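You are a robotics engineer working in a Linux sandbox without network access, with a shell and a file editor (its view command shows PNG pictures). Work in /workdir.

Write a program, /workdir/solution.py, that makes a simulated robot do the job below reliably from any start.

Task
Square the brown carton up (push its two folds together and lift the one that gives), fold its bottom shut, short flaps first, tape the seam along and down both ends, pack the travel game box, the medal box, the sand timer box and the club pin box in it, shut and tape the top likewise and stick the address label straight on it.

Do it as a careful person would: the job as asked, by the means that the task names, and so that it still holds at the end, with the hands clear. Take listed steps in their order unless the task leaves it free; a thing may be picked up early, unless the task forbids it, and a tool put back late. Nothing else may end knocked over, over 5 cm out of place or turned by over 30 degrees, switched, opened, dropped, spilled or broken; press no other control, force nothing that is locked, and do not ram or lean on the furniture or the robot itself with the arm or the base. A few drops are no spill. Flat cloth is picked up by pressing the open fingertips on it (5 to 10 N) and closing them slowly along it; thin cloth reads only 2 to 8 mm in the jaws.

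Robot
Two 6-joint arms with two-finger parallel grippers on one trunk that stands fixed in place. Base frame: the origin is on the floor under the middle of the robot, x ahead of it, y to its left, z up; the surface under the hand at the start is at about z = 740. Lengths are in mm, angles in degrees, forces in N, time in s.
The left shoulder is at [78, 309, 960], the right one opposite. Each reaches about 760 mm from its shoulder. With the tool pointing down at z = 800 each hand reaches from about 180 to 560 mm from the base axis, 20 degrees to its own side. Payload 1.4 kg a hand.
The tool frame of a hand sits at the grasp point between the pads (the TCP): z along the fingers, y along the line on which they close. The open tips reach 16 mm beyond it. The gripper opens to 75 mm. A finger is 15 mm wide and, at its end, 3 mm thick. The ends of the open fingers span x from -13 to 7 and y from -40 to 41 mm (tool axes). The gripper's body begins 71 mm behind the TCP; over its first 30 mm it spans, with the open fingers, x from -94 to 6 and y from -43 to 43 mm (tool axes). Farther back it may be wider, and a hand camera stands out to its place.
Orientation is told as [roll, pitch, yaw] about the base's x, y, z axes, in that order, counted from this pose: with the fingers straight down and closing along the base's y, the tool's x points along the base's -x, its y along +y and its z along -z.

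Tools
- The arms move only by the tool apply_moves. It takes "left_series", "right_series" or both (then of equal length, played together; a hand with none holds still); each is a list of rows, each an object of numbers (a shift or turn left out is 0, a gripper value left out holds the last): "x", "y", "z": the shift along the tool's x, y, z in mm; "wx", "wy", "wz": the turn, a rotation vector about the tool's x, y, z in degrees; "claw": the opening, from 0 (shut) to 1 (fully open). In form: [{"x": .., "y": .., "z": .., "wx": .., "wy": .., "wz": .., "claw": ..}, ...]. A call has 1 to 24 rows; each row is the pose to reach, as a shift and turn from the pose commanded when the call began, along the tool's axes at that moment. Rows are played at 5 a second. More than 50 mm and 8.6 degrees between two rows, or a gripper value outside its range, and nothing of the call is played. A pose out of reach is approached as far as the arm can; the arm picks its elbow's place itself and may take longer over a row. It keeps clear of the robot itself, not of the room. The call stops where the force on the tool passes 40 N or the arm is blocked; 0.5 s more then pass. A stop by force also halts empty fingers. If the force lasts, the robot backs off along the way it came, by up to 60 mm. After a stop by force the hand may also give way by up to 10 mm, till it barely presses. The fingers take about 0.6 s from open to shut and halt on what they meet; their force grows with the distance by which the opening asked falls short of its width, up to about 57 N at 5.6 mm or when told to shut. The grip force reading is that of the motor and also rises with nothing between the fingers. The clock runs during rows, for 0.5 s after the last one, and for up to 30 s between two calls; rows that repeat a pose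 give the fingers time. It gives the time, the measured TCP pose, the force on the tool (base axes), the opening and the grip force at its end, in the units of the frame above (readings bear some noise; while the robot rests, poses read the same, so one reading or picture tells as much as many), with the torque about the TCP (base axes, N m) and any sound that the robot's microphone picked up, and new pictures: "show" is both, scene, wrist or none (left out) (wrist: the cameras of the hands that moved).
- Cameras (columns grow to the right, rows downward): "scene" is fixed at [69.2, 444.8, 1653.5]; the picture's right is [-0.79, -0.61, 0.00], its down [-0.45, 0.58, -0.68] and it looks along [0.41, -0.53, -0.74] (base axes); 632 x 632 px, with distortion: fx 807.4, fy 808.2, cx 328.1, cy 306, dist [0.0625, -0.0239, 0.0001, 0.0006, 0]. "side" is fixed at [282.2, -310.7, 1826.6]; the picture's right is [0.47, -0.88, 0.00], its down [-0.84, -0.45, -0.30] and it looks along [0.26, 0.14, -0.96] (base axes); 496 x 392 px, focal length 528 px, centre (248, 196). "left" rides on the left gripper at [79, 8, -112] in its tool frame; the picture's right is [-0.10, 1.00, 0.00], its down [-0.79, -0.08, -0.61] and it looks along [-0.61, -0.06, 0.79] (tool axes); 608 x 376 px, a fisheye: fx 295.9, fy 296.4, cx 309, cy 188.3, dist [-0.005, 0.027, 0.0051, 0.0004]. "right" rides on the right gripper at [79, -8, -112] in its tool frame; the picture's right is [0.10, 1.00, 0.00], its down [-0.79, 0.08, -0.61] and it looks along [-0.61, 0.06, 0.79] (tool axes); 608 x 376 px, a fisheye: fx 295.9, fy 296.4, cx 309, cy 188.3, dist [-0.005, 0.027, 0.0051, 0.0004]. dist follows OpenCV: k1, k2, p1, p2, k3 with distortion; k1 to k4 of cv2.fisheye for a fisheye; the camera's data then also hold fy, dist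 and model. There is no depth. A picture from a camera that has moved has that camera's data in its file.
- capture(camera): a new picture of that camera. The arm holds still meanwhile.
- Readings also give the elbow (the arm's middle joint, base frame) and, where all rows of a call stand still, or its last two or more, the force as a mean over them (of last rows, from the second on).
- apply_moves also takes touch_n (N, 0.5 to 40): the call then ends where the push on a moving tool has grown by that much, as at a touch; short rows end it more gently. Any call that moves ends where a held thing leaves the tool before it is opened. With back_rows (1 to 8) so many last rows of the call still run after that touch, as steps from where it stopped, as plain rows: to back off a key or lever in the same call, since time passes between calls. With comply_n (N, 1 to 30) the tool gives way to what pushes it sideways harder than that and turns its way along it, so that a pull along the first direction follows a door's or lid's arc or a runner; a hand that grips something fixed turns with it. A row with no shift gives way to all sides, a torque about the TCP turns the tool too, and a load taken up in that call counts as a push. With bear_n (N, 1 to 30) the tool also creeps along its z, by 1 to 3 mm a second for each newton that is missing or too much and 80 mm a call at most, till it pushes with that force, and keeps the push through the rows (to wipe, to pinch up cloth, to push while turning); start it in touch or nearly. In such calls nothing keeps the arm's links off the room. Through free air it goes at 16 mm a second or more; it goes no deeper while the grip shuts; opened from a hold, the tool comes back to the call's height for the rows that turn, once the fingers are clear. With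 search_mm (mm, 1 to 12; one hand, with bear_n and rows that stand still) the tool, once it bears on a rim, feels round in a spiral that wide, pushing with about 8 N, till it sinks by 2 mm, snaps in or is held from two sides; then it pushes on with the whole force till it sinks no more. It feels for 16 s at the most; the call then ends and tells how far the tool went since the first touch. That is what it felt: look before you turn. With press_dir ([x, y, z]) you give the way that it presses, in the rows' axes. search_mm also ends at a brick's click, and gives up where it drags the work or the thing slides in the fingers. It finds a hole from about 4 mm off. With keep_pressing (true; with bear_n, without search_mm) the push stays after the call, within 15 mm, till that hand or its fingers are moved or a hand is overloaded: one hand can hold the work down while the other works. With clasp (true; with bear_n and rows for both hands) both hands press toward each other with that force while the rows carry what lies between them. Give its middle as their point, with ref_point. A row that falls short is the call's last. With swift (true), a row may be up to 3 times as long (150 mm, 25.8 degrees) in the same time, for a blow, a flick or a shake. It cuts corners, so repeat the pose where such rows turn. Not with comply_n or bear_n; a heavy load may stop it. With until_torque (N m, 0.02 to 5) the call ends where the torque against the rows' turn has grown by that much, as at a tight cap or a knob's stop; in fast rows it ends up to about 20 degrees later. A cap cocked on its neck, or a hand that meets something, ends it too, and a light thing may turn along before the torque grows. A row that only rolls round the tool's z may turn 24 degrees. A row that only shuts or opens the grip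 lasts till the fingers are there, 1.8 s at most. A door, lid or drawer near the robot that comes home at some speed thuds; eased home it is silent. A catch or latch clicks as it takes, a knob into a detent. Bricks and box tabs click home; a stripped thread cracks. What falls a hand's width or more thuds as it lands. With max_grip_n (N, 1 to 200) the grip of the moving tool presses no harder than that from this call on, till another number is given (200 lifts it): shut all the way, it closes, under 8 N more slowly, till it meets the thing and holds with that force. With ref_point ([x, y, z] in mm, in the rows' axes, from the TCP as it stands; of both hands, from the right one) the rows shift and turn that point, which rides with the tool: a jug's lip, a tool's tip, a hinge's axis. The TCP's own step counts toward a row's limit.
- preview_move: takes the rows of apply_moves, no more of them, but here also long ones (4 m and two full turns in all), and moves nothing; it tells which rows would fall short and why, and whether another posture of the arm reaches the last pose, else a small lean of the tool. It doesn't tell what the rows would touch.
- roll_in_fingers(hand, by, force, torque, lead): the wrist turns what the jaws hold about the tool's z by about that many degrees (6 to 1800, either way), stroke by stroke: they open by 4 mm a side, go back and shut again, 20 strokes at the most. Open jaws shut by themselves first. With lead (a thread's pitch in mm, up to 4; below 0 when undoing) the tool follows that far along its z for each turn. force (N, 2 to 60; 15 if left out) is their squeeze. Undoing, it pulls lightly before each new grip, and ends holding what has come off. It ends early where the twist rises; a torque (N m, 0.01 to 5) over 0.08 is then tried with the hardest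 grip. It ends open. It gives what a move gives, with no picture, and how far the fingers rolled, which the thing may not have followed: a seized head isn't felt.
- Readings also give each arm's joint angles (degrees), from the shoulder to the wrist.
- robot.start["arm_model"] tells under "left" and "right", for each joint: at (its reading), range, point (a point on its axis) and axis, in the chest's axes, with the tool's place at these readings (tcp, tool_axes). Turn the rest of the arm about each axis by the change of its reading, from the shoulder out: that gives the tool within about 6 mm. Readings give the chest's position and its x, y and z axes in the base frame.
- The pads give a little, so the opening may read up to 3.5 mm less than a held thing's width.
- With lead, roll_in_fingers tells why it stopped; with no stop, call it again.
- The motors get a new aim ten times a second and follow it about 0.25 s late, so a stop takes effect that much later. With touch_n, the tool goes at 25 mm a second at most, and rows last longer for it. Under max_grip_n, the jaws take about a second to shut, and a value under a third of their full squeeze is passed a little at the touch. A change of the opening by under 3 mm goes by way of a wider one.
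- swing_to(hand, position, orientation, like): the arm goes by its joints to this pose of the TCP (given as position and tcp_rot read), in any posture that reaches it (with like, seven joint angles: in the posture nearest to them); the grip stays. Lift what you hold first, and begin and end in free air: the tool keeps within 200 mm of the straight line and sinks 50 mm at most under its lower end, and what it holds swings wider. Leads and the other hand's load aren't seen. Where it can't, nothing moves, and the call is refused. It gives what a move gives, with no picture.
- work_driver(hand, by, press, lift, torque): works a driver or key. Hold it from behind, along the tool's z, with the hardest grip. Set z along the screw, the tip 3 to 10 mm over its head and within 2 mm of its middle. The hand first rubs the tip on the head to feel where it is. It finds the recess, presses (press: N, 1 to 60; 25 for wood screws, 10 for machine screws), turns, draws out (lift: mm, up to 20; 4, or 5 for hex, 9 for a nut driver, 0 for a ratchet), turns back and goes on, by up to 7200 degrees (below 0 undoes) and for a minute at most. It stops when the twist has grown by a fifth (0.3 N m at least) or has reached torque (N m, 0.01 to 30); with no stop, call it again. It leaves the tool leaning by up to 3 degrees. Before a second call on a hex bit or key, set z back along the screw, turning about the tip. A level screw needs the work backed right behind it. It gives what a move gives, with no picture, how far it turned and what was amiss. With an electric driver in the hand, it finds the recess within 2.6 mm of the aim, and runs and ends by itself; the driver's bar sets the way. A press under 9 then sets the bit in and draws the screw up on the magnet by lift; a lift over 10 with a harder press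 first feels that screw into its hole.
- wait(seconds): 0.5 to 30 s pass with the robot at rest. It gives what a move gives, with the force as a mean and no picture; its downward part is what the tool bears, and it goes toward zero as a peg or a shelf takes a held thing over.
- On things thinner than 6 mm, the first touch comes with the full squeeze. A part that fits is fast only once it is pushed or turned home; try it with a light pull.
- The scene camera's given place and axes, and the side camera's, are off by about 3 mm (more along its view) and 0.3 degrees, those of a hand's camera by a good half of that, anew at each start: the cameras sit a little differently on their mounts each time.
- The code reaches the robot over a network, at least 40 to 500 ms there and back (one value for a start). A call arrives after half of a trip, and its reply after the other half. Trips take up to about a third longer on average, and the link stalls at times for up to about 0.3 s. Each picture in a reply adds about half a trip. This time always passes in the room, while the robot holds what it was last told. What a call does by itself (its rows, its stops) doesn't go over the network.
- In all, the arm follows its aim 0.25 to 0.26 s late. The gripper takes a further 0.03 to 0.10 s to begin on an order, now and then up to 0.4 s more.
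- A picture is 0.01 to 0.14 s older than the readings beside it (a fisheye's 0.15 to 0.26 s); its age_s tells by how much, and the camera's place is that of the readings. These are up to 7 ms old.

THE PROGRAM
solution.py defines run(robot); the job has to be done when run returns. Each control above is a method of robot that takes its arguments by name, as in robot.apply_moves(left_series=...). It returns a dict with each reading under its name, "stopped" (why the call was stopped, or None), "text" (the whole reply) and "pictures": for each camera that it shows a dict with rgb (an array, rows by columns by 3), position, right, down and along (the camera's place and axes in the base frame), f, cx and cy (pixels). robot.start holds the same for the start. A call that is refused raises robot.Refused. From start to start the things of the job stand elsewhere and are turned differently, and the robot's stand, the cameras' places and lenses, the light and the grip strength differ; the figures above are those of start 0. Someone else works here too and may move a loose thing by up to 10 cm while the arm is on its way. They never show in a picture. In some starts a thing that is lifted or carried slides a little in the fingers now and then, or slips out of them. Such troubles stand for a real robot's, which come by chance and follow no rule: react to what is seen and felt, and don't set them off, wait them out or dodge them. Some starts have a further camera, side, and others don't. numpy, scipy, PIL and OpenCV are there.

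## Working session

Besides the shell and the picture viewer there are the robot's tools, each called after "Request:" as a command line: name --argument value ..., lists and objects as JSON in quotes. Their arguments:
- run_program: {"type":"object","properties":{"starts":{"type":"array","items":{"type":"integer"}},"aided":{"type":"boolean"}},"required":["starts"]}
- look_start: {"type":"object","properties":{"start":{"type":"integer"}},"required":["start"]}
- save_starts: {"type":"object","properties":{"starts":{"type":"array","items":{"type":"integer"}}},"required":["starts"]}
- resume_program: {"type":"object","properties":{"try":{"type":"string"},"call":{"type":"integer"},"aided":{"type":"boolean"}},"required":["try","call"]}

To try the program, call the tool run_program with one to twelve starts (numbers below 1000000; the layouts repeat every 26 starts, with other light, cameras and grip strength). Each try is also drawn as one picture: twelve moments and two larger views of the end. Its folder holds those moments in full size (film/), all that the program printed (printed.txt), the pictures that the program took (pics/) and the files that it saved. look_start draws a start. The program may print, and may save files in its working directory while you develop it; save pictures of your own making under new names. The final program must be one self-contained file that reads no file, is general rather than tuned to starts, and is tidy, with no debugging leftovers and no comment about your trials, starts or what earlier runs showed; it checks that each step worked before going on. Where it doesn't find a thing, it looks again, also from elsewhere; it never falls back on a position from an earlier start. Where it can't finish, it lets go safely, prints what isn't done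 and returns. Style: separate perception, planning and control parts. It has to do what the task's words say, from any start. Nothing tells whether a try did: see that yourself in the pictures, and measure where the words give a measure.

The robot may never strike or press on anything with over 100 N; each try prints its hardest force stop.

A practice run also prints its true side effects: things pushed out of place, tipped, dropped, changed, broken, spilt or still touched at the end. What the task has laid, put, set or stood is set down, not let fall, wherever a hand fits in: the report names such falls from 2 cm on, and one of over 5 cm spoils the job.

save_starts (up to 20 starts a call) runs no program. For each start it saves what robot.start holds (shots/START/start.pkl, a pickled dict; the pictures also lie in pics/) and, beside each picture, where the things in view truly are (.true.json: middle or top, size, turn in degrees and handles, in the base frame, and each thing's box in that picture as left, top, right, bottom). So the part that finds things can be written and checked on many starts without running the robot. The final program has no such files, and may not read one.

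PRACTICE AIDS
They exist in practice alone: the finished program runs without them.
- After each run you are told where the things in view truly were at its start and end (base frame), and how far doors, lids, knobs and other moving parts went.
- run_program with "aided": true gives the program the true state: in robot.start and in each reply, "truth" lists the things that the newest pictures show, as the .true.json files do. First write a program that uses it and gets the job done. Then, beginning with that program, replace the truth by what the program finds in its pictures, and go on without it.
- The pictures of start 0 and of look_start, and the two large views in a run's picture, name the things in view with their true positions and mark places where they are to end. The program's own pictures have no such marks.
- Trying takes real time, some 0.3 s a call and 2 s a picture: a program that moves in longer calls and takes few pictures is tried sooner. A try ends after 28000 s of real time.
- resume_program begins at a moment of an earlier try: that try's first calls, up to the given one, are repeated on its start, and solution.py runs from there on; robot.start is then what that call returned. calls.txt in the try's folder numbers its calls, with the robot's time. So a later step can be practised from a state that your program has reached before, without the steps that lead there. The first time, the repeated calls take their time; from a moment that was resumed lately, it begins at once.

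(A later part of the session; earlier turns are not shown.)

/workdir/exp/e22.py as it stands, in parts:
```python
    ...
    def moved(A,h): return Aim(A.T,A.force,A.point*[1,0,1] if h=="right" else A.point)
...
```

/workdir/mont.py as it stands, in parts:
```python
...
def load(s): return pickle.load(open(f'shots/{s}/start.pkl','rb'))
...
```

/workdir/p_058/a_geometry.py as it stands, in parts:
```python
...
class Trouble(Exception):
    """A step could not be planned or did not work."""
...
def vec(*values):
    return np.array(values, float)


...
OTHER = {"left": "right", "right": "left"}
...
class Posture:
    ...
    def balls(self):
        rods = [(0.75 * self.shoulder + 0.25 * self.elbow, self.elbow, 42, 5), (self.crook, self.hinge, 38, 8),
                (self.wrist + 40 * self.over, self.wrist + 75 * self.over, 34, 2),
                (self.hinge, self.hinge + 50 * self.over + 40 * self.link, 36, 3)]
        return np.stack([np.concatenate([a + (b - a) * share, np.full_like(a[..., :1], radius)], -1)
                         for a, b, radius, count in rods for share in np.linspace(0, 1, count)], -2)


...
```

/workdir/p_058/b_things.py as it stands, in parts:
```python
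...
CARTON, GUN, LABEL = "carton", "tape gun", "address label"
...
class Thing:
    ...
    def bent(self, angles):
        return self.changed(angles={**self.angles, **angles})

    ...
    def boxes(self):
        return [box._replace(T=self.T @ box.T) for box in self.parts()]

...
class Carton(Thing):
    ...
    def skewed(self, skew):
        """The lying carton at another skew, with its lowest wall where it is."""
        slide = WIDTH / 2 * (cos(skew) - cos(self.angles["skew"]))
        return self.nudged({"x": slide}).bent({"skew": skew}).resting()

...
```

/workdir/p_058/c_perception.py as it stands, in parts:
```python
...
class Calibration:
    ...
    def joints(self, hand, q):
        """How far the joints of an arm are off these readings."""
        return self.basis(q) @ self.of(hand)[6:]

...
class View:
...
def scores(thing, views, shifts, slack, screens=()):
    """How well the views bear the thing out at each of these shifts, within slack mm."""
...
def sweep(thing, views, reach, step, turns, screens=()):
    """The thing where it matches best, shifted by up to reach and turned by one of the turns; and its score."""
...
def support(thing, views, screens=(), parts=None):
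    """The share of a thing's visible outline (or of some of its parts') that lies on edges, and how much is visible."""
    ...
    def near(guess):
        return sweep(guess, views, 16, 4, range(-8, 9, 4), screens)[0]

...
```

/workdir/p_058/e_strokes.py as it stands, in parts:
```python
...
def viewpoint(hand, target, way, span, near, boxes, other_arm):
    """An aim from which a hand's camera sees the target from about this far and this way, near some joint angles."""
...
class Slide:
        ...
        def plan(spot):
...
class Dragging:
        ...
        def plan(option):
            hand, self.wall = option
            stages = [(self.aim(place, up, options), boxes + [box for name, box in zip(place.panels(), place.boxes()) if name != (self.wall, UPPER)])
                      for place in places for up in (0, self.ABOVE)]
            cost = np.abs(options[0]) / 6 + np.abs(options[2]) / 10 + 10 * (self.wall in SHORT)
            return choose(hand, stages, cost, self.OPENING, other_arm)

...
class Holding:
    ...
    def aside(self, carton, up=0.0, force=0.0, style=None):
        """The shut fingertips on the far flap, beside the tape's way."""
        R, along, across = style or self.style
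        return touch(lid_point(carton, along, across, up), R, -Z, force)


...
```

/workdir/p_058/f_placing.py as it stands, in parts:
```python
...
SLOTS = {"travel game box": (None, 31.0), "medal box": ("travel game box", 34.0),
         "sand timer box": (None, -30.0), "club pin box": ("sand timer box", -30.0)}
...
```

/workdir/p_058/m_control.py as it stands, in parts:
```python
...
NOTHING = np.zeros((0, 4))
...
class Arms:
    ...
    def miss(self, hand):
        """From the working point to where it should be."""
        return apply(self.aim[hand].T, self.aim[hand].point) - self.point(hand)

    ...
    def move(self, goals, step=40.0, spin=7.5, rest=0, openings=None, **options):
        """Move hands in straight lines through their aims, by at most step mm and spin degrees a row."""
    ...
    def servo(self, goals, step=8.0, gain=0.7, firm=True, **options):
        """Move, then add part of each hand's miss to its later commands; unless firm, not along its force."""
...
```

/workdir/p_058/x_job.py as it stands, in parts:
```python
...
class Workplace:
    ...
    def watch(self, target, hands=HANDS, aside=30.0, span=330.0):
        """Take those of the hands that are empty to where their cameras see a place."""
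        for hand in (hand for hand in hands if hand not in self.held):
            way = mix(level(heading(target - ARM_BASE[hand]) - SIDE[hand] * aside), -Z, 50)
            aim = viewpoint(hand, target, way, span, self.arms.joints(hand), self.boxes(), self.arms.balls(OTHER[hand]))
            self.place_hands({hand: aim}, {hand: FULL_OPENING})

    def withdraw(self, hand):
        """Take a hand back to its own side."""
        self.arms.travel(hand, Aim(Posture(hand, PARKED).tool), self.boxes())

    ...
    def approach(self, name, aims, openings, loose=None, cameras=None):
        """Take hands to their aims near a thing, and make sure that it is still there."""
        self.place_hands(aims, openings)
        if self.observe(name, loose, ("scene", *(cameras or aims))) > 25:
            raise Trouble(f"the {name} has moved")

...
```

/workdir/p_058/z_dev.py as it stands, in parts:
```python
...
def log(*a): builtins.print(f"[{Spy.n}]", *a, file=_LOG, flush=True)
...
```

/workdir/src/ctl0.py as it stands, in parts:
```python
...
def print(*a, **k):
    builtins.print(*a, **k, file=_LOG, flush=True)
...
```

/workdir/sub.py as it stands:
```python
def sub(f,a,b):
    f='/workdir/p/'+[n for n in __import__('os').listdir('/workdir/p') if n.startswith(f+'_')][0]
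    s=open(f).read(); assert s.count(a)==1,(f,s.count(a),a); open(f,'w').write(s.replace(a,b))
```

```bash
cd /workdir; sed -n 1,135p p/e_strokes.py; grep -n "def scores" -A16 p/c_perception.py; cat t_fl2.py | head -40; cat t_fl1.py | head -50
```

```text
# =============================================================================
# PLANNING: choosing how to hold the hand
# =============================================================================
DIRECTIONS_DOWN = vec(*[(tilt, azimuth) for tilt in range(0, 91, 10)
                        for azimuth in np.linspace(0, 360, max(1, round(36 * sin(tilt))), endpoint=False)]).T
ORIENTATIONS = (axes(mix(-Z, level(DIRECTIONS_DOWN[1]), DIRECTIONS_DOWN[0]), y=level(DIRECTIONS_DOWN[1] + 90))[:, None]
                @ np.array([rotation(roll * Z) for roll in range(0, 360, 15)])).reshape(-1, 3, 3)
ROOM_WANTED, ROOM_NEEDED, MARGIN_WANTED, MARGIN_NEEDED = 14.0, 5.0, 16.0, 4.0
PARKED = vec(-15, -30, 115, 70, 90, 0)                          # joint angles that keep an arm out of the other's way
EYE, SIGHT = vec(79, 0, -112), unit(vec(-0.49, 0, 0.87))        # a hand's camera, and its clearest line of sight


def turned(axis, degrees):
    """Rotations about an axis."""
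    return Rotation.from_rotvec(np.multiply.outer(degrees, axis), degrees=True).as_matrix()


def slant(R, direction):
    """The angle between the fingers and a direction."""
    return np.degrees(np.arccos(np.clip(R[..., 2] @ direction, -1, 1)))


def reach(p, R, point=TIP, force=0 * Z):
    """The aim that brings a point of the tool to p."""
    return Aim(pose(p - (R * point[..., None, :]).sum(-1), R), np.asarray(force, float), point)


def touch(p, R, way, force=0.0):
    """The aim at which the fingertips touch a surface at p, and press it this way."""
    return reach(p, R, TIP + np.clip(6 * way @ R, -1, 1) * vec(5.5, 3, 0), force * way)


def working_shape(hand, opening):
    """The hand's shape for a stroke: toward their tips, the fingers may come ever nearer to things."""
    fingers = np.vstack(finger_points(opening))
    fingers[:, 3] = -np.maximum(0, ROOM_WANTED - 0.2 * (TIP[2] - fingers[:, 2]))
    return np.vstack([fingers, palm_balls(hand, opening)])


Choice = namedtuple("Choice", "index cost arm")


def choose(hand, stages, cost, opening=0.0, other_arm=(), needed=ROOM_NEEDED):
    """The cheapest of many ways to do a stroke, allowing for joint limits and for room.

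    Each stage is an aim, which holds one pose for each way, and the boxes that are about then. The result also has
    the arm's balls at each stage, and other_arm is the same of the other arm.
    """
    q = joint_angles(hand, np.stack([aim.T for aim, _ in stages], 1))
    margin = joint_margin(q).min(1)
    cost = np.where(margin > MARGIN_NEEDED, cost + 1.5 * np.maximum(0, MARGIN_WANTED - margin), np.inf)
    order, shape = np.argsort(cost)[:np.isfinite(cost).sum()], working_shape(hand, opening)
    best, least = None, np.inf
    for first in range(0, len(order), 60):
        ways = order[first:first + 60]
        room = np.full(len(ways), ROOM_WANTED)
        for k, (_, boxes) in enumerate(stages):
            open_ = (room > needed) & (cost[ways] + 3 * (ROOM_WANTED - room) < least)
            ways, room = ways[open_], room[open_]
            if len(ways):
                room = np.minimum(room, room_of(hand, q[ways, k], shape, boxes, other_arm[k % len(other_arm)] if len(other_arm) else ()))
        for way, total in zip(ways, np.where(room > needed, cost[ways] + 3 * (ROOM_WANTED - room), np.inf)):
            best, least = (way, total) if total < least else (best, least)
    if best is None:
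        raise Trouble(f"the {hand} hand has no room or no reach")
    #D LAST.append((hand, int(least), int(margin[best]), int(min(room_of(hand, q[best, k][None], shape, b, other_arm[k % len(other_arm)] if len(other_arm) else ())[0] for k, (_, b) in enumerate(stages)))))
    return Choice(best, least, whole_arm(hand, q[best], hand_balls(hand, opening)))


def cheapest(options, plan, enough=None):
    """The option whose plan costs least, and that plan. The search may end once there are enough plans."""
    plans, trouble = [], Trouble("there is no way to do it")
    for option in options:
        try:
            plans.append((option, plan(option)))
        except Trouble as failure:
            trouble = failure
        if len(plans) == enough:
            break
    if not plans:
        raise trouble
    return min(plans, key=lambda pair: pair[1].cost)


#D LAST = []
def viewpoint(hand, target, way, span, near, boxes, other_arm):
    """An aim from which a hand's camera sees the target from about this far and this way, near some joint angles."""
    R = ORIENTATIONS[ORIENTATIONS @ SIGHT @ way > cos(50)]
    R, spans = np.concatenate([R] * 3), np.repeat(span * vec(0.85, 1, 1.2), len(R))
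    aim = Aim(pose(target - spans[:, None] * (R @ SIGHT) - R @ EYE, R))
    cost = (60 * (1 - R @ SIGHT @ way) + np.abs(spans / span - 1) * 30
            + np.nan_to_num(norm((joint_angles(hand, aim.T) - near) * JOINT_WEIGHT)) / 25)
    wide = [box._replace(half=box.half + 30) for box in boxes if box is not TRUNK] + [TRUNK]
    return Aim(aim.T[choose(hand, [(aim, wide)], cost, FULL_OPENING, [other_arm], needed=12).index])


# =============================================================================
# PLANNING: strokes on the carton
# =============================================================================
TABLE_FRICTION = 0.27
PAD_SLANT = 31.0                                                # at a greater slant, a fingertip touches with its slippery side


def apart(one, other):
    """How far a thing's rim is from where it is at another place."""
    return norm((one.centre - other.centre)[:2]) + 2.5 * abs(wrap(one.yaw - other.yaw))


def between(start, goal, share):
    """The carton part of the way from one place on the table to another."""
    x, y, _ = (1 - share) * start.centre + share * goal.centre
    return start.at(x, y, start.yaw + share * wrap(goal.yaw - start.yaw))


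class Slide:
    """Two fingertips press on the carton's top and draw it over the table."""

    def __init__(self, carton, goal, boxes):
        if carton.flat:
            left = 90 - wrap(goal.yaw - carton.yaw) / 2 - carton.yaw
            spots, self.force, self.above = [85 * level(left), 105 * level(left + 25), 110 * level(left + 45)], 3.5, 40.0
        elif carton.lying:
            spots, self.force, self.above = [-85 * X], 3.0, 35.0
        else:
            springy = min(carton.angles[wall, UPPER] for wall in LONG) < 85
            spots, self.force, self.above = [vec(-80, 22, 0)], 7.0 if springy else 3.0, 65.0 if springy else 35.0
        places = [between(carton, goal, share) for share in (0, 0.5, 1)]
        R = ORIENTATIONS[slant(ORIENTATIONS, -Z) < 41]

        def plan(spot):
            self.spots = {hand: SIDE[hand] * spot + (carton.top - carton.centre[2]) * Z for hand in HANDS}
            chosen, total, arm = {}, 0.0, ()
            for hand in HANDS:
                stages = [(self.aim(hand, place, R=R).off(up * Z), boxes) for place in places for up in (0, self.above)]
                cost = 25 * (slant(R, -Z) > PAD_SLANT) + np.abs(slant(R, -Z) - 20) / 3 + 15 * SIDE[hand] * R[:, 1, 2]
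272:def scores(thing, views, shifts, slack, screens=()):
273-    """How well the views bear the thing out at each of these shifts, within slack mm."""
274-    total = np.zeros(len(shifts))
275-    spots = paint(thing)
276-    for view in views:
277-        points, directions, _ = outline(thing, view, screens, pitch=10.0)
278-        total += view.edge_score(view.project(points + shifts[:, None]), view.normals(points, directions),
279-                                 1.5 + slack * view.pixels_per_mm(points))
280-        total += sum(view.colour_score(view.project(p + shifts[:, None]), colour) for colour, p in spots.items())
281-    return total
282-
283-
284-def sweep(thing, views, reach, step, turns, screens=()):
285-    """The thing where it matches best, shifted by up to reach and turned by one of the turns; and its score."""
286-    x, y = grid(*[np.arange(-reach, reach + 0.1, step)] * 2)
287-    shifts = np.column_stack([x, y, 0 * x])[np.hypot(x, y) <= reach + step / 2]
288-    options = [thing.nudged({"rz": turn}) for turn in turns]
import pickle,numpy as np
R=pickle.load(open('flapres0.pkl','rb'))+pickle.load(open('flapres1.pkl','rb')); A=np.arange(-20,112,3); print(len(R))
def ev(name,f):
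    m=[]
    for r in R:
        s=f(r); near=np.abs(A-min(r['true'],110))<=7; far=np.abs(A-r['true'])>20; m.append(s[near].max()-s[far].max())
    m=np.array(m); print(name,'wrong',(m<0).sum(),'pct',np.percentile(m,[0,1,3,5,10,25,50]).round(1)); return m
ev('now',lambda r:r['S'])
for lam in (.4,.5,.6,.7,.8): m=ev(f'lam{lam}',lambda r:r['vis']*(r['share']-lam))
m=ev('rel',lambda r:r['vis']*(r['share']-r['share'].max()+.15))
m=ev('share',lambda r:r['share']*np.median(r['vis']))
m=ev('lam.6',lambda r:r['vis']*(r['share']-.6))
for i in np.argsort(m)[:14]:
    r=R[i]; s=r['vis']*(r['share']-.6); print(r['run'],r['n'],r['wall'],round(r['true']),A[s.argmax()],m[i].round(1),r['share'].max().round(2),int(r['vis'].mean()))
from pu import *
D=pickle.load(open('flapset.pkl','rb')); part=int(sys.argv[1]); R=[]
A=np.arange(-20,112,3)
for d in D[part::2]:
    G=d['group']; v=load_view(G[0]); V=[v]+[load_view(m,v.calibration) for m in G[1:]]
    c=Carton(0,0,0).changed(T=d['T'],angles=d['angles'],lying=False)
    c,=refine([c],[{"x":15.,"y":15.,"rz":8.,"skew":5.}],V,FINE)
    for w in (SHORT if d['step'] not in (4,13) else LONG):
        opts=[c.bent({(w,UPPER):float(a)}) for a in A]
        S=[scores(o,V,np.zeros((1,3)),3)[0] for o in opts]; F=np.array([support(o,V) for o in opts])
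        R.append(dict(run=d['run'],n=d['n'],wall=w,true=d['angles'][w,UPPER],S=np.array(S),share=F[:,0],vis=F[:,1]))
    pickle.dump(R,open(f'flapres{part}.pkl','wb'))
```

```bash
cd /workdir; sed -n 1,190p p/f_placing.py; cat p/d_planning.py
```

```text
# =============================================================================
# PLANNING: picking and placing
# =============================================================================
TAPING_GRASP = pose([-57, -17, -1], axes(mix(-Z, X, 30), y=-Y))
Grasps = namedtuple("Grasps", "T cost width")                   # poses of the tool in a thing's frame
Goals = namedtuple("Goals", "paths cost")                       # for each goal, a thing's poses on its way down
Transfer = namedtuple("Transfer", "hand grasp width path cost seize")      # the fingers close at seize, and then hold at grasp
ASKEW = sorted(itertools.product((0, -10, 10, -20, 20), repeat=2), key=lambda pair: abs(pair[0]) + 1.2 * abs(pair[1]))[:-4]


def grasps_of(thing):
    """From above, leaning about the line on which the fingers close; the gun by its handle, close to its weight."""
    if isinstance(thing, Gun):
        lean, flip = grid(range(20, 51, 5), (-1, 1))
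        on_edge = abs(thing.rest[2, 2]) < 0.5
        R = thing.rest[:3, :3].T @ axes(mix(-Z, X, lean), y=np.multiply.outer(flip, Y))
        T = pose(vec(-50, -17, 0) + (8 if on_edge else -3) * thing.rest[2, :3], R)
        return Grasps(T, np.abs(lean - 28) / 5, np.full(len(T), Gun.HANDLE_HEIGHT if on_edge else Gun.HANDLE_WIDTH))
    depths = sorted({16, np.clip(thing.size[2] - 8, 16, 26)})
    turn, lean, offset, depth = grid((0, 90, 180, 270), range(-55, 56, 5), range(-22, 23, 11), depths)
    width, length = thing.size[np.int32(turn % 180 == 0)], thing.size[np.int32(turn % 180 != 0)]
    ahead = np.clip(offset + 8 * sin(lean), 14 - length / 2, length / 2 - 14)
    tips = ahead[:, None] * level(turn) + (thing.size[2] / 2 - depth)[:, None] * Z
    T = reach(tips, axes(mix(-Z, level(turn), lean), y=level(turn + 90))).T
    cost = np.abs(lean) / 6 + np.abs(offset) * 14 / length + np.maximum(0, width - 53) * 2 + (depths[-1] - depth) * 0.6
    return Grasps(T[width < 62], cost[width < 62], width[width < 62])


def askew(T, twist, tilt):
    """Grasps with the hand turned about its fingertips. As the fingers close, they turn the thing to match."""
    R = turned(Z, twist) @ Rotation.from_rotvec(tilt * np.cross(T[:, :3, 1], Z), degrees=True).as_matrix() @ T[:, :3, :3]
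    return reach(T[:, :3, 3] + T[:, :3, :3] @ TIP, R).T


def body(thing):
    """Balls that stand for a thing, in its own frame."""
    if isinstance(thing, Gun):
        return Gun.BALLS
    radius = max(thing.parts()[0].half[2], 8.0)
    x, y = grid(*[np.linspace(-h, h, int(h / 9) + 2) for h in thing.parts()[0].half[:2] - radius + 3])
    return np.column_stack([x, y, 0 * x, 0 * x + radius])


def onto_table(places, cost):
    return Goals(np.stack([shifted(places, 45 * Z), places], 1), cost)


def transfer(thing, goals, boxes, hands=HANDS, grasps=None, needed=ROOM_NEEDED, turn=(0, 0)):
    """How one hand best takes a thing to one of the goals. A thing with no pose may lie anywhere."""
    grasps = grasps or grasps_of(thing)
    seizes = askew(grasps.T, *turn)
    lifts = [] if thing.T is None else [thing.T, shifted(thing.T, 45 * Z)]

    def plan(option):
        hand, width = option
        reachable = grasps.width == width
        for T in lifts:
            q = joint_angles(hand, T @ seizes)
            reachable &= joint_margin(q) > MARGIN_NEEDED
            if reachable.any():
                reachable[reachable] = room_of(hand, q[reachable], working_shape(hand, width + 8), boxes) > needed
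        k, g = (index.astype(int) for index in grid(np.flatnonzero(reachable), range(len(goals.paths))))
        if not len(k):
            raise Trouble(f"the {hand} hand has no reach")
        stages = [(Aim(T @ grasps.T[k]), boxes) for T in np.swapaxes(goals.paths[g], 0, 1)[::-1]]
        stages += [(Aim(T @ seizes[k]), boxes) for T in lifts]
        choice = choose(hand, stages, grasps.cost[k] + goals.cost[g], width + 8, needed=needed)
        k, g = k[choice.index], g[choice.index]
        return Transfer(hand, grasps.T[k], width, goals.paths[g], choice.cost, seizes[k])

    return cheapest(itertools.product(hands, set(grasps.width)), plan)[1]


def any_transfer(thing, goals, boxes, hands=HANDS):
    """A transfer; if the thing is hard to get at, one that takes it askew."""
    return cheapest(ASKEW, lambda turn: transfer(thing, goals, boxes, hands, turn=turn), enough=1)[1]


def free_places(thing, xs, ys, yaws, table, boxes, room):
    """Level poses at which a thing would lie on bare table, clear of some boxes; and how clear."""
    x, y, yaw = grid(xs, ys, yaws)
    T = pose(np.column_stack([x, y, 0 * x + TABLE + thing.rise]), turned(Z, yaw))
    balls = placed(T, body(thing))
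    rim = balls[..., :3] + (balls[..., 3:] + 12) * unit(balls[..., :3] - T[:, None, :3, 3])
    T, balls = T[table.holds(rim)], balls[table.holds(rim)]
    clear = room_to_boxes(balls, [box for box in boxes if box is not TABLE_TOP])
    return T[clear > room], clear[clear > room]


def suited(places, hand, grasp, opening, boxes, count):
    """Of some places, those at which a hand can use a grasp with the most ease."""
    q = joint_angles(hand, places @ grasp)
    margin = np.minimum(joint_margin(q), joint_margin(joint_angles(hand, shifted(places @ grasp, 70 * Z))))
    places, q, margin = (values[margin > MARGIN_NEEDED + 4] for values in (places, q, margin))
    if not len(places):
        raise Trouble("there is no free place in reach")
    room = room_of(hand, q, working_shape(hand, opening), [box for box in boxes if box is not TABLE_TOP])
    cost = np.maximum(0, 25 - margin) + 3 * np.maximum(0, ROOM_WANTED - room)
    best = np.argsort(cost)[:count]
    return places[best], cost[best]


def parking(item, table, boxes, keep_out):
    """A transfer that takes an item out of some zones, or else nearer to where both hands get at it."""
    def plan(zones):
        places, room = free_places(item, range(260, 680, 20), range(-60, 420, 20), range(0, 360, 30), table, boxes + zones, 16)
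        away = norm(places[:, :2, 3] - [390, 130])
        cost = away / 15 + np.maximum(0, 32 - room) + np.maximum(0, places[:, 0, 3] - 560) / 5 + angle_between(places, item.T) / 60
        cost[(away > norm(item.centre[:2] - [390, 130]) - 50) & (not zones)] = np.inf
        best = np.argsort(cost)[:200 if zones else 2000:2 if zones else 13]
        return any_transfer(item, onto_table(places[best], cost[best]), boxes)

    return cheapest([[box._replace(half=box.half - [8, 8, 0]) for box in keep_out], []], plan, enough=1)[1]


def turning_gun(gun, table, boxes, keep_out):
    """A transfer that lays the gun so that the right hand can take it for taping."""
    places, _ = free_places(gun, range(380, 620, 30), range(-720, -400, 25), range(10, 100, 8), table, boxes + keep_out, 20)
    places, cost = suited(places, "right", TAPING_GRASP, 50, boxes, 150)
    cost = cost + distance(places, gun.T) / 40 + angle_between(places, gun.T) / 10
    return any_transfer(gun, onto_table(places, cost), boxes, ["right"])


def righting(gun, table, boxes):
    """A transfer that sets a fallen gun down so far over that it settles on its next side."""
    flat, paths, costs = Gun.fallen(-Z, 0, 0, 0), [], []
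    places, room = free_places(flat, range(360, 620, 30), range(-740, -400, 30), range(0, 360, 15), table, boxes, 25)
    places, room = places[np.argsort(-room)[:400]], np.sort(room)[::-1][:400]
    hub_side = np.sign(gun.rest[1, 2])
    for roll in (78, -78) if gun.rest[2, 2] < -0.5 else hub_side * vec(38, 50):
        R = rotation(roll * X)
        tilted = gun.changed(T=pose(R=R) @ gun.rest)
        ends = shifted(places @ tilted.T, (tilted.rise - flat.rise) * Z)
        paths.append(np.stack([shifted(ends, 45 * places[:, :3, :3] @ R[:, 2] + 15 * Z), ends], 1))
        costs.append(np.maximum(0, 70 - room) / 5 + distance(places, gun.T) / 30 + angle_between(ends, gun.T) / 20)
    return any_transfer(gun, Goals(np.vstack(paths), np.concatenate(costs)), boxes, ["right"])


def homing(gun, home, boxes):
    """A transfer that lays the gun at its own place, or close to it."""
    x, y, yaw = grid(range(-20, 21, 10), range(-20, 21, 10), range(-18, 19, 6))
    places = home.T @ pose(np.column_stack([x, y, 0 * x]), turned(Z, yaw))
    return any_transfer(gun, onto_table(places, np.hypot(x, y) / 2 + np.abs(yaw)), boxes, ["right"])


# Where each item goes: what it lies on, and its place across the carton. All keep to the middle of its length,
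# out of the short flaps' way.
SLOTS = {"travel game box": (None, 31.0), "medal box": ("travel game box", 34.0),
         "sand timer box": (None, -30.0), "club pin box": ("sand timer box", -30.0)}


def into_carton(item, carton, packed):
    """Goals in an item's slot. The hand comes down in the middle and swings the item out toward the long wall."""
    below, across = SLOTS[item.name]
    aside = {name: apply(inv(carton.T), other.centre)[1] for name, other in packed.items()}
    if below in packed:
        across += np.clip(aside[below] - SLOTS[below][1], -12, 12)
    floor = max([TABLE + 2 * BOARD] + [other.centre[2] + other.rise for name, other in packed.items()
                                       if abs(aside[name] - across) < (other.size[1] + item.size[1]) / 2 - 6])
    along, inset, tilt = grid((0, 4, 8), (0, 3, 6), (0, 5, 10, 14))
    side, rise = np.sign(across), floor + item.size[2] / 2 + item.size[1] / 2 * sin(tilt)
    over = carton.lid + FLAP + 12 - floor
    path = []
    for up, share, ease in ((over, 0, 8), (0.7 * over, 0, 0), (0.43 * over, 0.45, 0), (0.19 * over, 0.9, 0), (0, 1, 0)):
        p = lid_point(carton, along, (across - side * inset) * share) * [1, 1, 0] + np.multiply.outer(rise + up, Z)
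        path.append(pose(p, carton.T[:3, :3] @ turned(X, side * tilt * share + ease)))
    return Goals(np.stack(path, 1), along / 2 + 2.2 * inset + tilt / 2)


def packing(item, carton, packed, table, boxes):
    """The transfer that packs an item, or else one that lays it where a hand can take it for that; and which it is."""
    goals, grasps = into_carton(item, carton, packed), grasps_of(item)
    grasps = Grasps(*(field[grasps.width == item.size[1]] for field in grasps))
    about = boxes + carton.boxes()
    ideal = transfer(item.changed(T=None), goals, about, grasps=grasps, needed=0)
    try:
        direct = transfer(item, goals, about, grasps=grasps, needed=0)
        if direct.cost < ideal.cost + 14:
            return direct, True
    except Trouble:
        pass
    places, _ = free_places(item, range(240, 560, 20), range(-420, 200, 20), range(0, 360, 15), table, about, 25)
    places, cost = suited(places[places[:, 1, 3] > min(item.centre[1], 0) - 120], ideal.hand, ideal.grasp, 75, about, 120)
    return any_transfer(item, onto_table(places, cost), about), False


class Labelling:
    """The left hand takes the label by its free end and lays it on the near flap; the right one presses it on."""

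    BITE, OPENING, ACROSS = 16.0, 22.0, -40.0
# =============================================================================
# PLANNING: ways through free air
# =============================================================================
class Aim(namedtuple("Aim", "T force point", defaults=[np.zeros(3), TIP])):
    """A true pose of the tool, and the force that it is to put on the world at a point of its own."""

    def toward(self, other, share):
        """Part of the way to another aim, with the point on a straight line."""
        force, point = (a + share * (b - a) for a, b in zip(self[1:], other[1:]))
        at_point = pose(point)
        return Aim(blend(self.T @ at_point, other.T @ at_point, share) @ inv(at_point), force, point)

    def pressing(self, force):
        return self._replace(force=np.asarray(force, float))

    def off(self, shift):
        """This aim shifted, with no force."""
        return Aim(shifted(self.T, shift), point=self.point)


class NoWay(Trouble):
    """Something stands between an arm and its goal."""


JOINT_WEIGHT = vec(7, 7, 5, 4, 3, 1.7)                          # about the mm that a degree of each joint moves


def route(hand, start, goal, shape, boxes, other_arm, wanted=22.0):
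    """Joint angles from start to goal whose straight connections keep clear of the boxes and the other arm."""
    def room(q):                                                # the wrist has to keep off the first joint's axis too
        wrist_out = ((Posture(hand, q).wrist - ARM_BASE[hand]) * level(-SIDE[hand] * q[:, 0])).sum(-1)
        return np.minimum(room_of(hand, q, shape, boxes, other_arm), wrist_out - 50)

    def length(step):
        return norm(step * JOINT_WEIGHT)

    ends = np.array([start, goal])
    room_at_ends = room(ends)

    def free(a, b):
        q = np.linspace(a, b, int(length(b - a) / 20) + 2)
        needed = np.minimum(wanted, (room_at_ends - 1 + 0.1 * length(q[:, None] - ends)).min(1))
        return all(np.all(room(q[k::4]) >= needed[k::4]) for k in range(min(4, len(q))))

    def straightened(path):
        path = [q for a, b in zip(path, path[1:]) for q in np.linspace(a, b, 3, endpoint=False)] + [goal]
        short, k = [start], 0
        while k < len(path) - 1:
            k = next((j for j in range(len(path) - 1, k + 1, -1) if free(path[k], path[j])), k + 1)
            short.append(path[k])
        return short

    if free(start, goal):
        return [start, goal]
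    random = np.random.default_rng(0)
    trees = [[start]], [[goal]]
    for i in range(2000):
        mine, theirs = trees[i % 2], trees[1 - i % 2]
        q = mine[random.integers(len(mine))][-1] + random.normal(size=6) * random.choice([12, 30, 60, 110]) / JOINT_WEIGHT
        if joint_margin(q) < 3:
            continue
        stem, other = (min(tree, key=lambda branch: length(branch[-1] - q)) for tree in (mine, theirs))
        if free(stem[-1], q):
            mine.append(stem + [q])
            if free(q, other[-1]):
                return straightened(straightened((stem + [q] + other[::-1])[::1 if i % 2 == 0 else -1]))
    raise NoWay(f"the {hand} arm finds no free way")
```

```bash
cd /workdir; sed -n 135,260p p/e_strokes.py; sed -n 60,200p p/b_things.py
```

```text
                cost = 25 * (slant(R, -Z) > PAD_SLANT) + np.abs(slant(R, -Z) - 20) / 3 + 15 * SIDE[hand] * R[:, 1, 2]
                index, cost, arm = choose(hand, stages, cost, other_arm=arm)
                chosen[hand], total = R[index], total + cost
            return Choice((self.spots, chosen), total + 8 * (spot is not spots[0]), arm)

        self.spots, self.R = cheapest(spots, plan)[1].index

    def aim(self, hand, carton, before=None, R=None):
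        aim = touch(apply(carton.T, self.spots[hand]), self.R[hand] if R is None else R, -Z, self.force)
        if before is None:
            return aim
        way = unit(apply(carton.T, self.spots[hand]) - apply(before.T, self.spots[hand]))
        return aim.pressing(aim.force + TABLE_FRICTION * (self.force + 0.5) * way)


class Dragging:
    """One hand pinches an upright flap from above and draws the standing carton over the table."""

    OPENING, BITE, ABOVE = 44.0, 24.0, 46.0

    def __init__(self, carton, goal, walls, boxes, hands=HANDS, other_arm=()):
        options = grid(range(-50, 51, 10), (-1, 1), (-30, 0, 30))
        places = [between(carton, goal, share) for share in (0, 0.5, 1)]

        def plan(option):
            hand, self.wall = option
            stages = [(self.aim(place, up, options), boxes + [box for name, box in zip(place.panels(), place.boxes()) if name != (self.wall, UPPER)])
                      for place in places for up in (0, self.ABOVE)]
            cost = np.abs(options[0]) / 6 + np.abs(options[2]) / 10 + 10 * (self.wall in SHORT)
            return choose(hand, stages, cost, self.OPENING, other_arm)

        (self.hand, self.wall), choice = cheapest(itertools.product(hands, walls), plan)
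        self.style, self.arm = [option[choice.index] for option in options], choice.arm

    def aim(self, carton, up=0.0, style=None):
        lean, flip, aside = style or self.style
        p, out, inward = carton.flap_point(self.wall, carton.angles[self.wall, UPPER], FLAP - self.BITE)
        R = turned(inward, lean) @ axes(-out, y=np.multiply.outer(flip, inward))
        return reach(p + BOARD / 2 * inward + up * Z + np.multiply.outer(aside, np.cross(out, inward)), R)


class Squaring:
    """The left fingers stop the fold that lies on the table; the right ones push the other fold and lift it.

    The flat carton gives only to a push right on the folds' lines, so the push begins with the fingertips' corners.
    """

    OPEN, BACKED, OVER = 40, 100, 140
    FORCES = vec(2, 7, 20, 30, 40, 50, 60, 72, 86), vec(12, 16, 16, 13, 11, 9, 7.5, 6, 5)

    def __init__(self, carton, boxes):
        lean, flip = grid(range(-20, 51, 5), (-1, 1))
        self.style, self.cost, arm = {}, 0.0, ()
        for hand in ("right", "left"):
            skews = (2, 45, 90, self.BACKED) + ((self.OVER,) if hand == "right" else ())
            stages = [(self.aim(hand, carton, skew, style=(lean, flip)), boxes + carton.skewed(skew).boxes()) for skew in skews]
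            stages.append((stages[0][0].off(40 * Z - 16 * SIDE[hand] * carton.T[:3, 0]), boxes))
            choice = choose(hand, stages, np.abs(lean) / 2, other_arm=arm)
            self.style[hand], arm = (lean[choice.index], flip[choice.index]), choice.arm
            self.cost += choice.cost

    @staticmethod
    def folds(carton, skew):
        """The inner corners of the left fold and of the right one."""
        corner = vec(LENGTH / 2 + WIDTH / 2 * cos(skew), 0, WIDTH / 2 * sin(skew))
        return apply(carton.skewed(skew).T, [-corner, corner])

    def aim(self, hand, carton, skew, share=1.0, style=None):
        """The aim at this skew, with a share of the force that it takes."""
        lean, flip = style or self.style[hand]
        along, (low, high) = carton.T[:3, 0], self.folds(carton, skew)
        way = unit(low - high)
        force = share * np.interp(skew, *self.FORCES) * way
        tilt = np.interp(skew, (40, 80), (33, 48)) if hand == "left" else np.interp(skew, (12, 40, 90), (25, 0, -25))
        R = turned(along, lean) @ axes(mix(-Z, SIDE[hand] * along, tilt), y=np.multiply.outer(flip, along))
        if hand == "left":
            foot = touch(low - 4 * along - BOARD * Z, R, -Z)
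            return foot.pressing(-force * [1, 1, 0] * (skew <= 90) - 3 * Z)
        onto_cheek = np.interp(skew, (20, 45), (0, 1))
        point = TIP - 1.5 * X - 7 * onto_cheek * Z - (3 + 2 * onto_cheek) * np.multiply.outer(flip, Y)
        if skew > 90:
            return reach(high + along + 3 * Z, R, point, share * (-0.7 * along - np.interp(skew, (100, 115), (4.5, 3)) * Z))
        return reach(high - (BOARD * onto_cheek - 3) * way, R, point, force + share * np.interp(skew, (2, 7, 20, 30), (0, 0.5, 0.5, -1)) * Z)


def rolling(carton, goal):
    """The carton on its way to a goal: lifted, moved while it rolls with its near side going up, and set down."""
    places, lift = [], 20.0
    for share in np.linspace(0, 1, 13):
        T = between(carton, goal, share).T @ pose(R=rotation(-90 * share * X))
        lowest = min(box.T[2, 3] - np.abs(box.T[2, :3]) @ box.half for box in carton.changed(T=T).boxes())
        places.append(carton.changed(T=shifted(T, (TABLE + lift - lowest) * Z)))
    return [carton, *places, carton.changed(T=shifted(places[-1].T, -lift * Z))]


class Clasping:
    """The hands clasp the carton by its short walls: two left fingertips steer it, the shut right ones are a pivot.

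    Unless tape keeps the carton square, the left fingertips lie along the wall's width, which does.
    """

    FORCE = 6.0

    def __init__(self, carton, goal, boxes, taped=False):
        path = rolling(carton, goal)
        places = [path[0], *path[1:-1:4], path[-1]]
        self.opening = {"left": 62.0 if taped else 72.0, "right": 0.0}
        self.R, self.cost, arm = {}, 0.0, ()
        for hand in ("right", "left"):
            if hand == "left":
                spin, tilt = grid(range(0, 360, 15), range(-30, 31, 10))
                line, astray = mix(Y, Z, spin), np.abs(wrap(spin - 90 * carton.lying, 180))
                R = axes(mix(X, np.cross(X, line), tilt), y=line)
                cost = np.abs(tilt) / 6 + (astray / 8 if taped else np.where(astray < 50, astray / 4, np.inf))
            else:
                R = rotation(90 * Y) @ ORIENTATIONS[slant(ORIENTATIONS, -Z) < PAD_SLANT]
                cost = slant(R, -X) / 4
            stages = [(self.aim(hand, place, R=R), boxes + place.boxes()) for place in places]
            stages += [(self.aim(hand, place, back=30, R=R), boxes) for place in (path[0], path[-1])]
            choice = choose(hand, stages, cost, self.opening[hand], arm)
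            self.R[hand], arm = R[choice.index], choice.arm
            self.cost += choice.cost

    def aim(self, hand, carton, share=0.0, back=0.0, lifted=False, R=None):
        frame = carton.T[:3, :3] if hand == "left" else rotation(carton.yaw * Z)
        way = SIDE[hand] * carton.T[:3, 0]
            return (half[0] * norm(slopes[:2]) + half[2] * slopes[2] if is_round else half @ slopes) - T[2, 3]

        return self.centre[2] + max(depth(*box) for box in self.boxes())


# The carton's inner length and width, its board, and the length of its flaps.
LENGTH, WIDTH, BOARD, FLAP = 220.0, 150.0, 3.5, 75.0
WALLS = ("near", "right", "far", "left")
SHORT, LONG = ("left", "right"), ("far", "near")
HALF_WALL = {"near": 50.5, "far": 50.5, "left": 47.0, "right": 47.0}
UPPER, LOWER = 1, -1
HALF_LENGTH = LENGTH / 2 + BOARD


class Carton(Thing):
    """Its frame is level when it rests, in the middle of the tube, with x along the long walls to the right.

    Standing, the tube's axis is z and the flaps (wall, UPPER) are on top. Lying, the "near" wall is on the
    table and the UPPER flaps point along y. "skew" is the angle between a long and a short wall.
    """

    LEAST_SUPPORT = 0.56

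    def __init__(self, x, y, yaw):
        super().__init__(on_table(x, y, 0, yaw), {"skew": 2.0, **{(w, e): 0.0 for w in WALLS for e in (UPPER, LOWER)}})
        self.lying, self.rolls = True, 0
        self.T = self.resting().T

    def panels(self):
        """Walls and flaps by name, as boxes in the carton's frame; a panel's z points inward."""
        across = WIDTH / 2 * level(self.angles["skew"])
        corners = [LENGTH / 2 * a * X + b * across for a, b in ((-1, -1), (1, -1), (1, 1), (-1, 1))]
        tube = pose(R=np.column_stack([X, Z, Y]) if self.lying else np.eye(3))
        panels = {}
        for wall, a, b in zip(WALLS, corners, corners[1:] + corners[:1]):
            along, half, height = tube[:3, :3] @ unit(b - a), norm(b - a) / 2, HALF_WALL[wall]
            inward = tube[:3, :3] @ vec(a[1] - b[1], b[0] - a[0], 0) / (2 * half)
            middle, up = tube[:3, :3] @ (a + b) / 2, tube[:3, 2]
            panels[wall] = Box(pose(middle - inward * BOARD / 2, np.column_stack([along, up, inward])),
                               vec(half, height, BOARD / 2))
            for end in (UPPER, LOWER):
                c, s = cos(self.angles[wall, end]), sin(self.angles[wall, end])
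                out, face = c * end * up + s * inward, c * inward - s * end * up
                panels[wall, end] = Box(pose(middle + end * height * up + out * FLAP / 2 - face * BOARD / 2,
                                             np.column_stack([along, out, face])), vec(half - 2.5, FLAP / 2, BOARD / 2))
        return panels

    def parts(self):
        return list(self.panels().values())

    def spread(self, loose=()):
        springy = [key for key, angle in self.angles.items() if 10 < angle != 90]
        return super().spread([*springy, *loose])

    def nudged(self, steps):
        carton = super().nudged(steps)
        return carton.bent({"skew": max(1.0, carton.angles["skew"])}).resting() if self.lying and "skew" in steps else carton

    def resting(self):
        """The carton level on the table, with its middle where it is."""
        depth = max(np.abs(box.T[2, :3]) @ box.half - box.T[2, 3] for box in self.parts())
        return self.changed(T=on_table(*self.centre[:2], TABLE + depth, self.yaw))

    def at(self, x, y, yaw):
        return self.changed(T=on_table(x, y, self.centre[2], yaw))

    def skewed(self, skew):
        """The lying carton at another skew, with its lowest wall where it is."""
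        slide = WIDTH / 2 * (cos(skew) - cos(self.angles["skew"]))
        return self.nudged({"x": slide}).bent({"skew": skew}).resting()

    def sheared(self, skew):
        """The standing carton at another skew, with its short walls facing as before."""
        return self.at(*self.centre[:2], self.yaw + self.angles["skew"] - skew).bent({"skew": skew})

    def rolled(self):
        """The carton after a quarter turn about its length, with its near side going up."""
        if self.lying:
            flaps = {(wall, -end): self.angles[wall, end] for wall in WALLS for end in (UPPER, LOWER)}
            return self.changed(lying=False, rolls=self.rolls + 1).bent(flaps).resting()
        opposite = {"near": "far", "far": "near", "left": "left", "right": "right"}
        flaps = {(opposite[wall], end): self.angles[wall, end] for wall in WALLS for end in (UPPER, LOWER)}
        return self.changed(lying=True, rolls=self.rolls + 1).bent({**flaps, "skew": 180 - self.angles["skew"]}).resting()

    def folded(self, walls, angle, end=UPPER):
        return self.bent({(wall, end): angle for wall in walls})

    def flap_point(self, wall, angle, radius):
        """A point on the outside of an upper flap at this angle, the way out along the flap, and the way into it."""
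        T = self.T @ self.folded([wall], angle).panels()[wall, UPPER].T
        return apply(T, [0, radius - FLAP / 2, -BOARD / 2]), T[:3, 1], T[:3, 2]

    def holds(self, thing):
        """Whether a thing's middle is within the walls of the standing carton."""
        return np.all(np.abs(apply(inv(self.T), thing.centre)[:2]) < [LENGTH / 2, WIDTH / 2])

    @property
    def flat(self):
        return self.lying and self.angles["skew"] < 10

    @property
    def top(self):
        """The height of the lying carton, or of the standing one when it is shut."""
        return self.centre[2] + WIDTH / 2 * sin(self.angles["skew"]) + BOARD if self.lying else self.lid

    @property
    def lid(self):
        """The height of the standing carton when it is shut."""
        return self.centre[2] + HALF_WALL["near"] + BOARD


class Item(Thing):
    """One of the boxes to pack; x runs along its longer level side."""

    SIZES = {"travel game box": (115, 52, 34), "medal box": (56, 50, 26), "sand timer box": (85, 34, 34),
             "club pin box": (60, 40, 24)}

    def __init__(self, name, T, size=None):
        super().__init__(T)
        self.name, self.size = name, vec(*(size or self.SIZES[name]))

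    def parts(self):
        return [Box(pose(), self.size / 2)]

    def settled(self):
        """The item level on what its lowest edge rests on."""
        return self.changed(T=on_table(*self.centre[:2], self.centre[2] - self.rise + self.size[2] / 2, self.yaw))


def lid_point(carton, along, across, up=0.0):
    offset = np.multiply.outer(along, carton.T[:3, 0]) + np.multiply.outer(across, carton.T[:3, 1])
    return vec(*carton.centre[:2], carton.lid + up) + offset


class Gun(Thing):
    """The tape gun. It lies on its side with x toward the roller and the tape's way out on its -y side."""

    ROLLER, ROLLER_RADIUS = vec(141, -50, 0), 12.5
    HEIGHT, HANDLE_WIDTH, HANDLE_HEIGHT, WEIGHT, MASS_CENTRE = 29.0, 22.0, 32.0, 4.2, vec(20, 0, 0)
    ROLL, HANDLE = vec(37, 7, 0), vec(-86, -17, 0)
    BALLS = np.vstack([rod((-140, -17, 0), (-20, -17, 0), 20, 20), rod((60, -30, 0), (115, -35, 0), 28, 20),
```

```bash
cd /workdir; cat > t_fl3.py <<'E'
import pickle,numpy as np
R=pickle.load(open('flapres0.pkl','rb'))+pickle.load(open('flapres1.pkl','rb')); A=np.arange(-20,112,3)
for lo,hi in ((-20,15),(15,35),(35,75),(75,120)):
    rs=[r for r in R if lo<=r['true']<hi]
    if not rs: continue
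    m=[];alt={0:[],56:[],92:[]}
    for r in rs:
        s=r['vis']*(r['share']-.7); near=np.abs(A-min(r['true'],110))<=7; far=np.abs(A-r['true'])>20; m.append(s[near].max()-s[far].max())
        for b in alt:
            if abs(b-r['true'])>25: alt[b].append(s[near].max()-s[np.abs(A-b)<=7].max())
    print(lo,hi,len(rs),'margin',np.sort(m)[:6].round(1))
    for b in alt:
        if alt[b]: print('    vs belief',b,np.percentile(alt[b],[0,3,10,25,50]).round(1))
E
python3 t_fl3.py
```

```text
-20 15 122 margin [0.5 0.7 1.3 3.3 3.7 4.6]
    vs belief 56 [ 2.8  9.1 18.5 26.1 36.9]
    vs belief 92 [ 3.2  7.9 17.8 23.7 43.4]
35 75 87 margin [-11.   -4.3  -3.3  -0.9  -0.6   0.8]
    vs belief 0 [ 6.  15.7 19.7 33.8 49.5]
    vs belief 92 [-11.   -1.4   7.   15.3  33.7]
75 120 93 margin [1.2 2.1 3.6 3.8 3.9 4.5]
    vs belief 0 [ 4.6  9.6 14.8 22.7 29.4]
    vs belief 56 [ 1.2  6.1 14.4 18.8 25.3]
```

```bash
cd /workdir; cat > e1.py <<'E'
from sub import sub
sub('c','''    for key, values in loose.items():
        options = [carton] + [carton.skewed(a) if key == "skew" else carton.bent({key: a}) for a in values]
        merits = vec(*[scores(option, views, np.zeros((1, 3)), 3, screens)[0] for option in options])
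        carton = options[merits.argmax()] if merits.max() > merits[0] + 5 else carton
''','''    for key, values in loose.items():
        if key == "skew":
            options = [carton] + [carton.skewed(angle) for angle in values]
            merits = vec(*[scores(option, views, np.zeros((1, 3)), 3, screens)[0] for option in options])
        else:
            options = [carton] + [carton.bent({key: angle}) for angle in values]
            share, visible = np.array([support(option, views, screens) for option in options]).T
            merits = visible * (share - 0.7)
        carton = options[merits.argmax()] if merits.max() > merits[0] + 5 else carton
''')
sub('c','''    yield 1.0, [near(sweep(guess, views, 135, 9, range(-42, 43, 6), screens)[0]) for guess in guesses]
''','''    yield 1.0, [near(sweep(guess, views, 135, 9, range(-42, 43, 6), screens)[0]) for guess in guesses]
    if isinstance(guesses[0], Carton):
        yield 0.9, [near(sweep(guesses[0], views, 330, 14, range(-88, 89, 8), screens)[0])]
''')
sub('c','as expected, at another skew, and moved."""','as expected, at another skew, moved, moved far."""')
sub('c','''        if best and sure:
            break''','''        if best and (sure or trust <= 1):
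            break''')
sub('c',"""if it has been moved, a hand's length from there; None if it is not.""","""if it has been moved, some way from there; None if it is not.""")
sub('x','range(-20, 101, 5)','range(-20, 102, 3)')
sub('x','''aside=30.0, span=330.0):
        """Take those of the hands that are empty to where their cameras see a place."""''','''aside=30.0, span=330.0, clear_of=NOTHING):
        """Take those of the hands that are empty to where their cameras see a place, clear of some balls."""''')
sub('x','''            aim = viewpoint(hand, target, way, span, self.arms.joints(hand), self.boxes(), self.arms.balls(OTHER[hand]))
''','''            balls = np.vstack([self.arms.balls(OTHER[hand]), clear_of])
            aim = viewpoint(hand, target, way, span, self.arms.joints(hand), self.boxes(), balls)
''')
sub('y','''        self.watch(self.carton.centre, [OTHER[hand]], aside=45, span=380)
        self.approach(CARTON, {hand: plan.aim(self.carton, plan.ABOVE)}''','''        try:
            self.watch(self.carton.centre, [OTHER[hand]], aside=45, span=380, clear_of=np.vstack(plan.arm) + [0, 0, 0, 35])
        except Trouble:
            self.withdraw(OTHER[hand])
        self.approach(CARTON, {hand: plan.aim(self.carton, plan.ABOVE)}''')
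sub('y','''        arms.move({hand: plan.aim(end, plan.ABOVE)}, step=20)
''','''        arms.move({hand: plan.aim(end, plan.ABOVE)}, step=20, rest=1)
        if arms.miss(hand)[2] > 18:
            raise Trouble("the fingers do not come off the flap")
''')
sub('f','''        across += np.clip(aside[below] - SLOTS[below][1], -12, 12)
''','''        across = np.clip(across, *(aside[below] + (packed[below].size[1] / 2 - 15) * vec(-1, 1)))
        across = np.clip(across, SLOTS[item.name][1] - 12, SLOTS[item.name][1] + 12)
''')
sub('f','''    for up, share, ease in ((over, 0, 8), (0.7 * over, 0, 0), (0.43 * over, 0.45, 0), (0.19 * over, 0.9, 0), (0, 1, 0)):
''','''    shares = (0, 0, 0.45, 0.9, 1) if side > 0 else (0, 0.3, 0.9, 1, 1)       # the near side is filled last
    for up, share, ease in zip(over * vec(1, 0.7, 0.43, 0.19, 0), shares, (8, 0, 0, 0, 0)):
''')
sub('x','''            arms.servo({hand: aim}, step=15)
        for _ in range(3): ''','''            if arms.servo({hand: aim}, step=15)[hand][2] < -14:
                raise Trouble(f"something is in the {name}'s way")
        for _ in range(3): ''')
sub('x','''        arms.move({hand: aim}, step=12, rest=1)
        #D log("   pick miss", arms.miss(hand))
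''','''        if arms.servo({hand: aim}, step=12, rest=1)[hand][2] < -3.5:
            #D log("   pick first miss", arms.miss(hand))
            arms.move({hand: aim}, rest=1)
        #D log("   pick miss", arms.miss(hand))
''')
E
python3 e1.py; cat D.sh; (PERT=1 W=200 ./D.sh | awk '{ if ($0 ~ /FAIL/) print; else n++ } END {print n, "ok"}')
```

```text
#!/bin/bash
# D.sh 'list': dry runs on two cores
cd /workdir; export OMP_NUM_THREADS=1
timeout 560 python3 dry.py "list(${1:-range(26)})[0::2]" > d0.txt 2>&1 &
timeout 560 python3 dry.py "list(${1:-range(26)})[1::2]" > d1.txt 2>&1; wait
sort -n d0.txt d1.txt | sed 's/  */ /g; s/<lambda>>//; s/cheapest>//g; s/Trouble//; s/(405,-205, -52)//' | cut -c1-${W:-260}
26 ok
```

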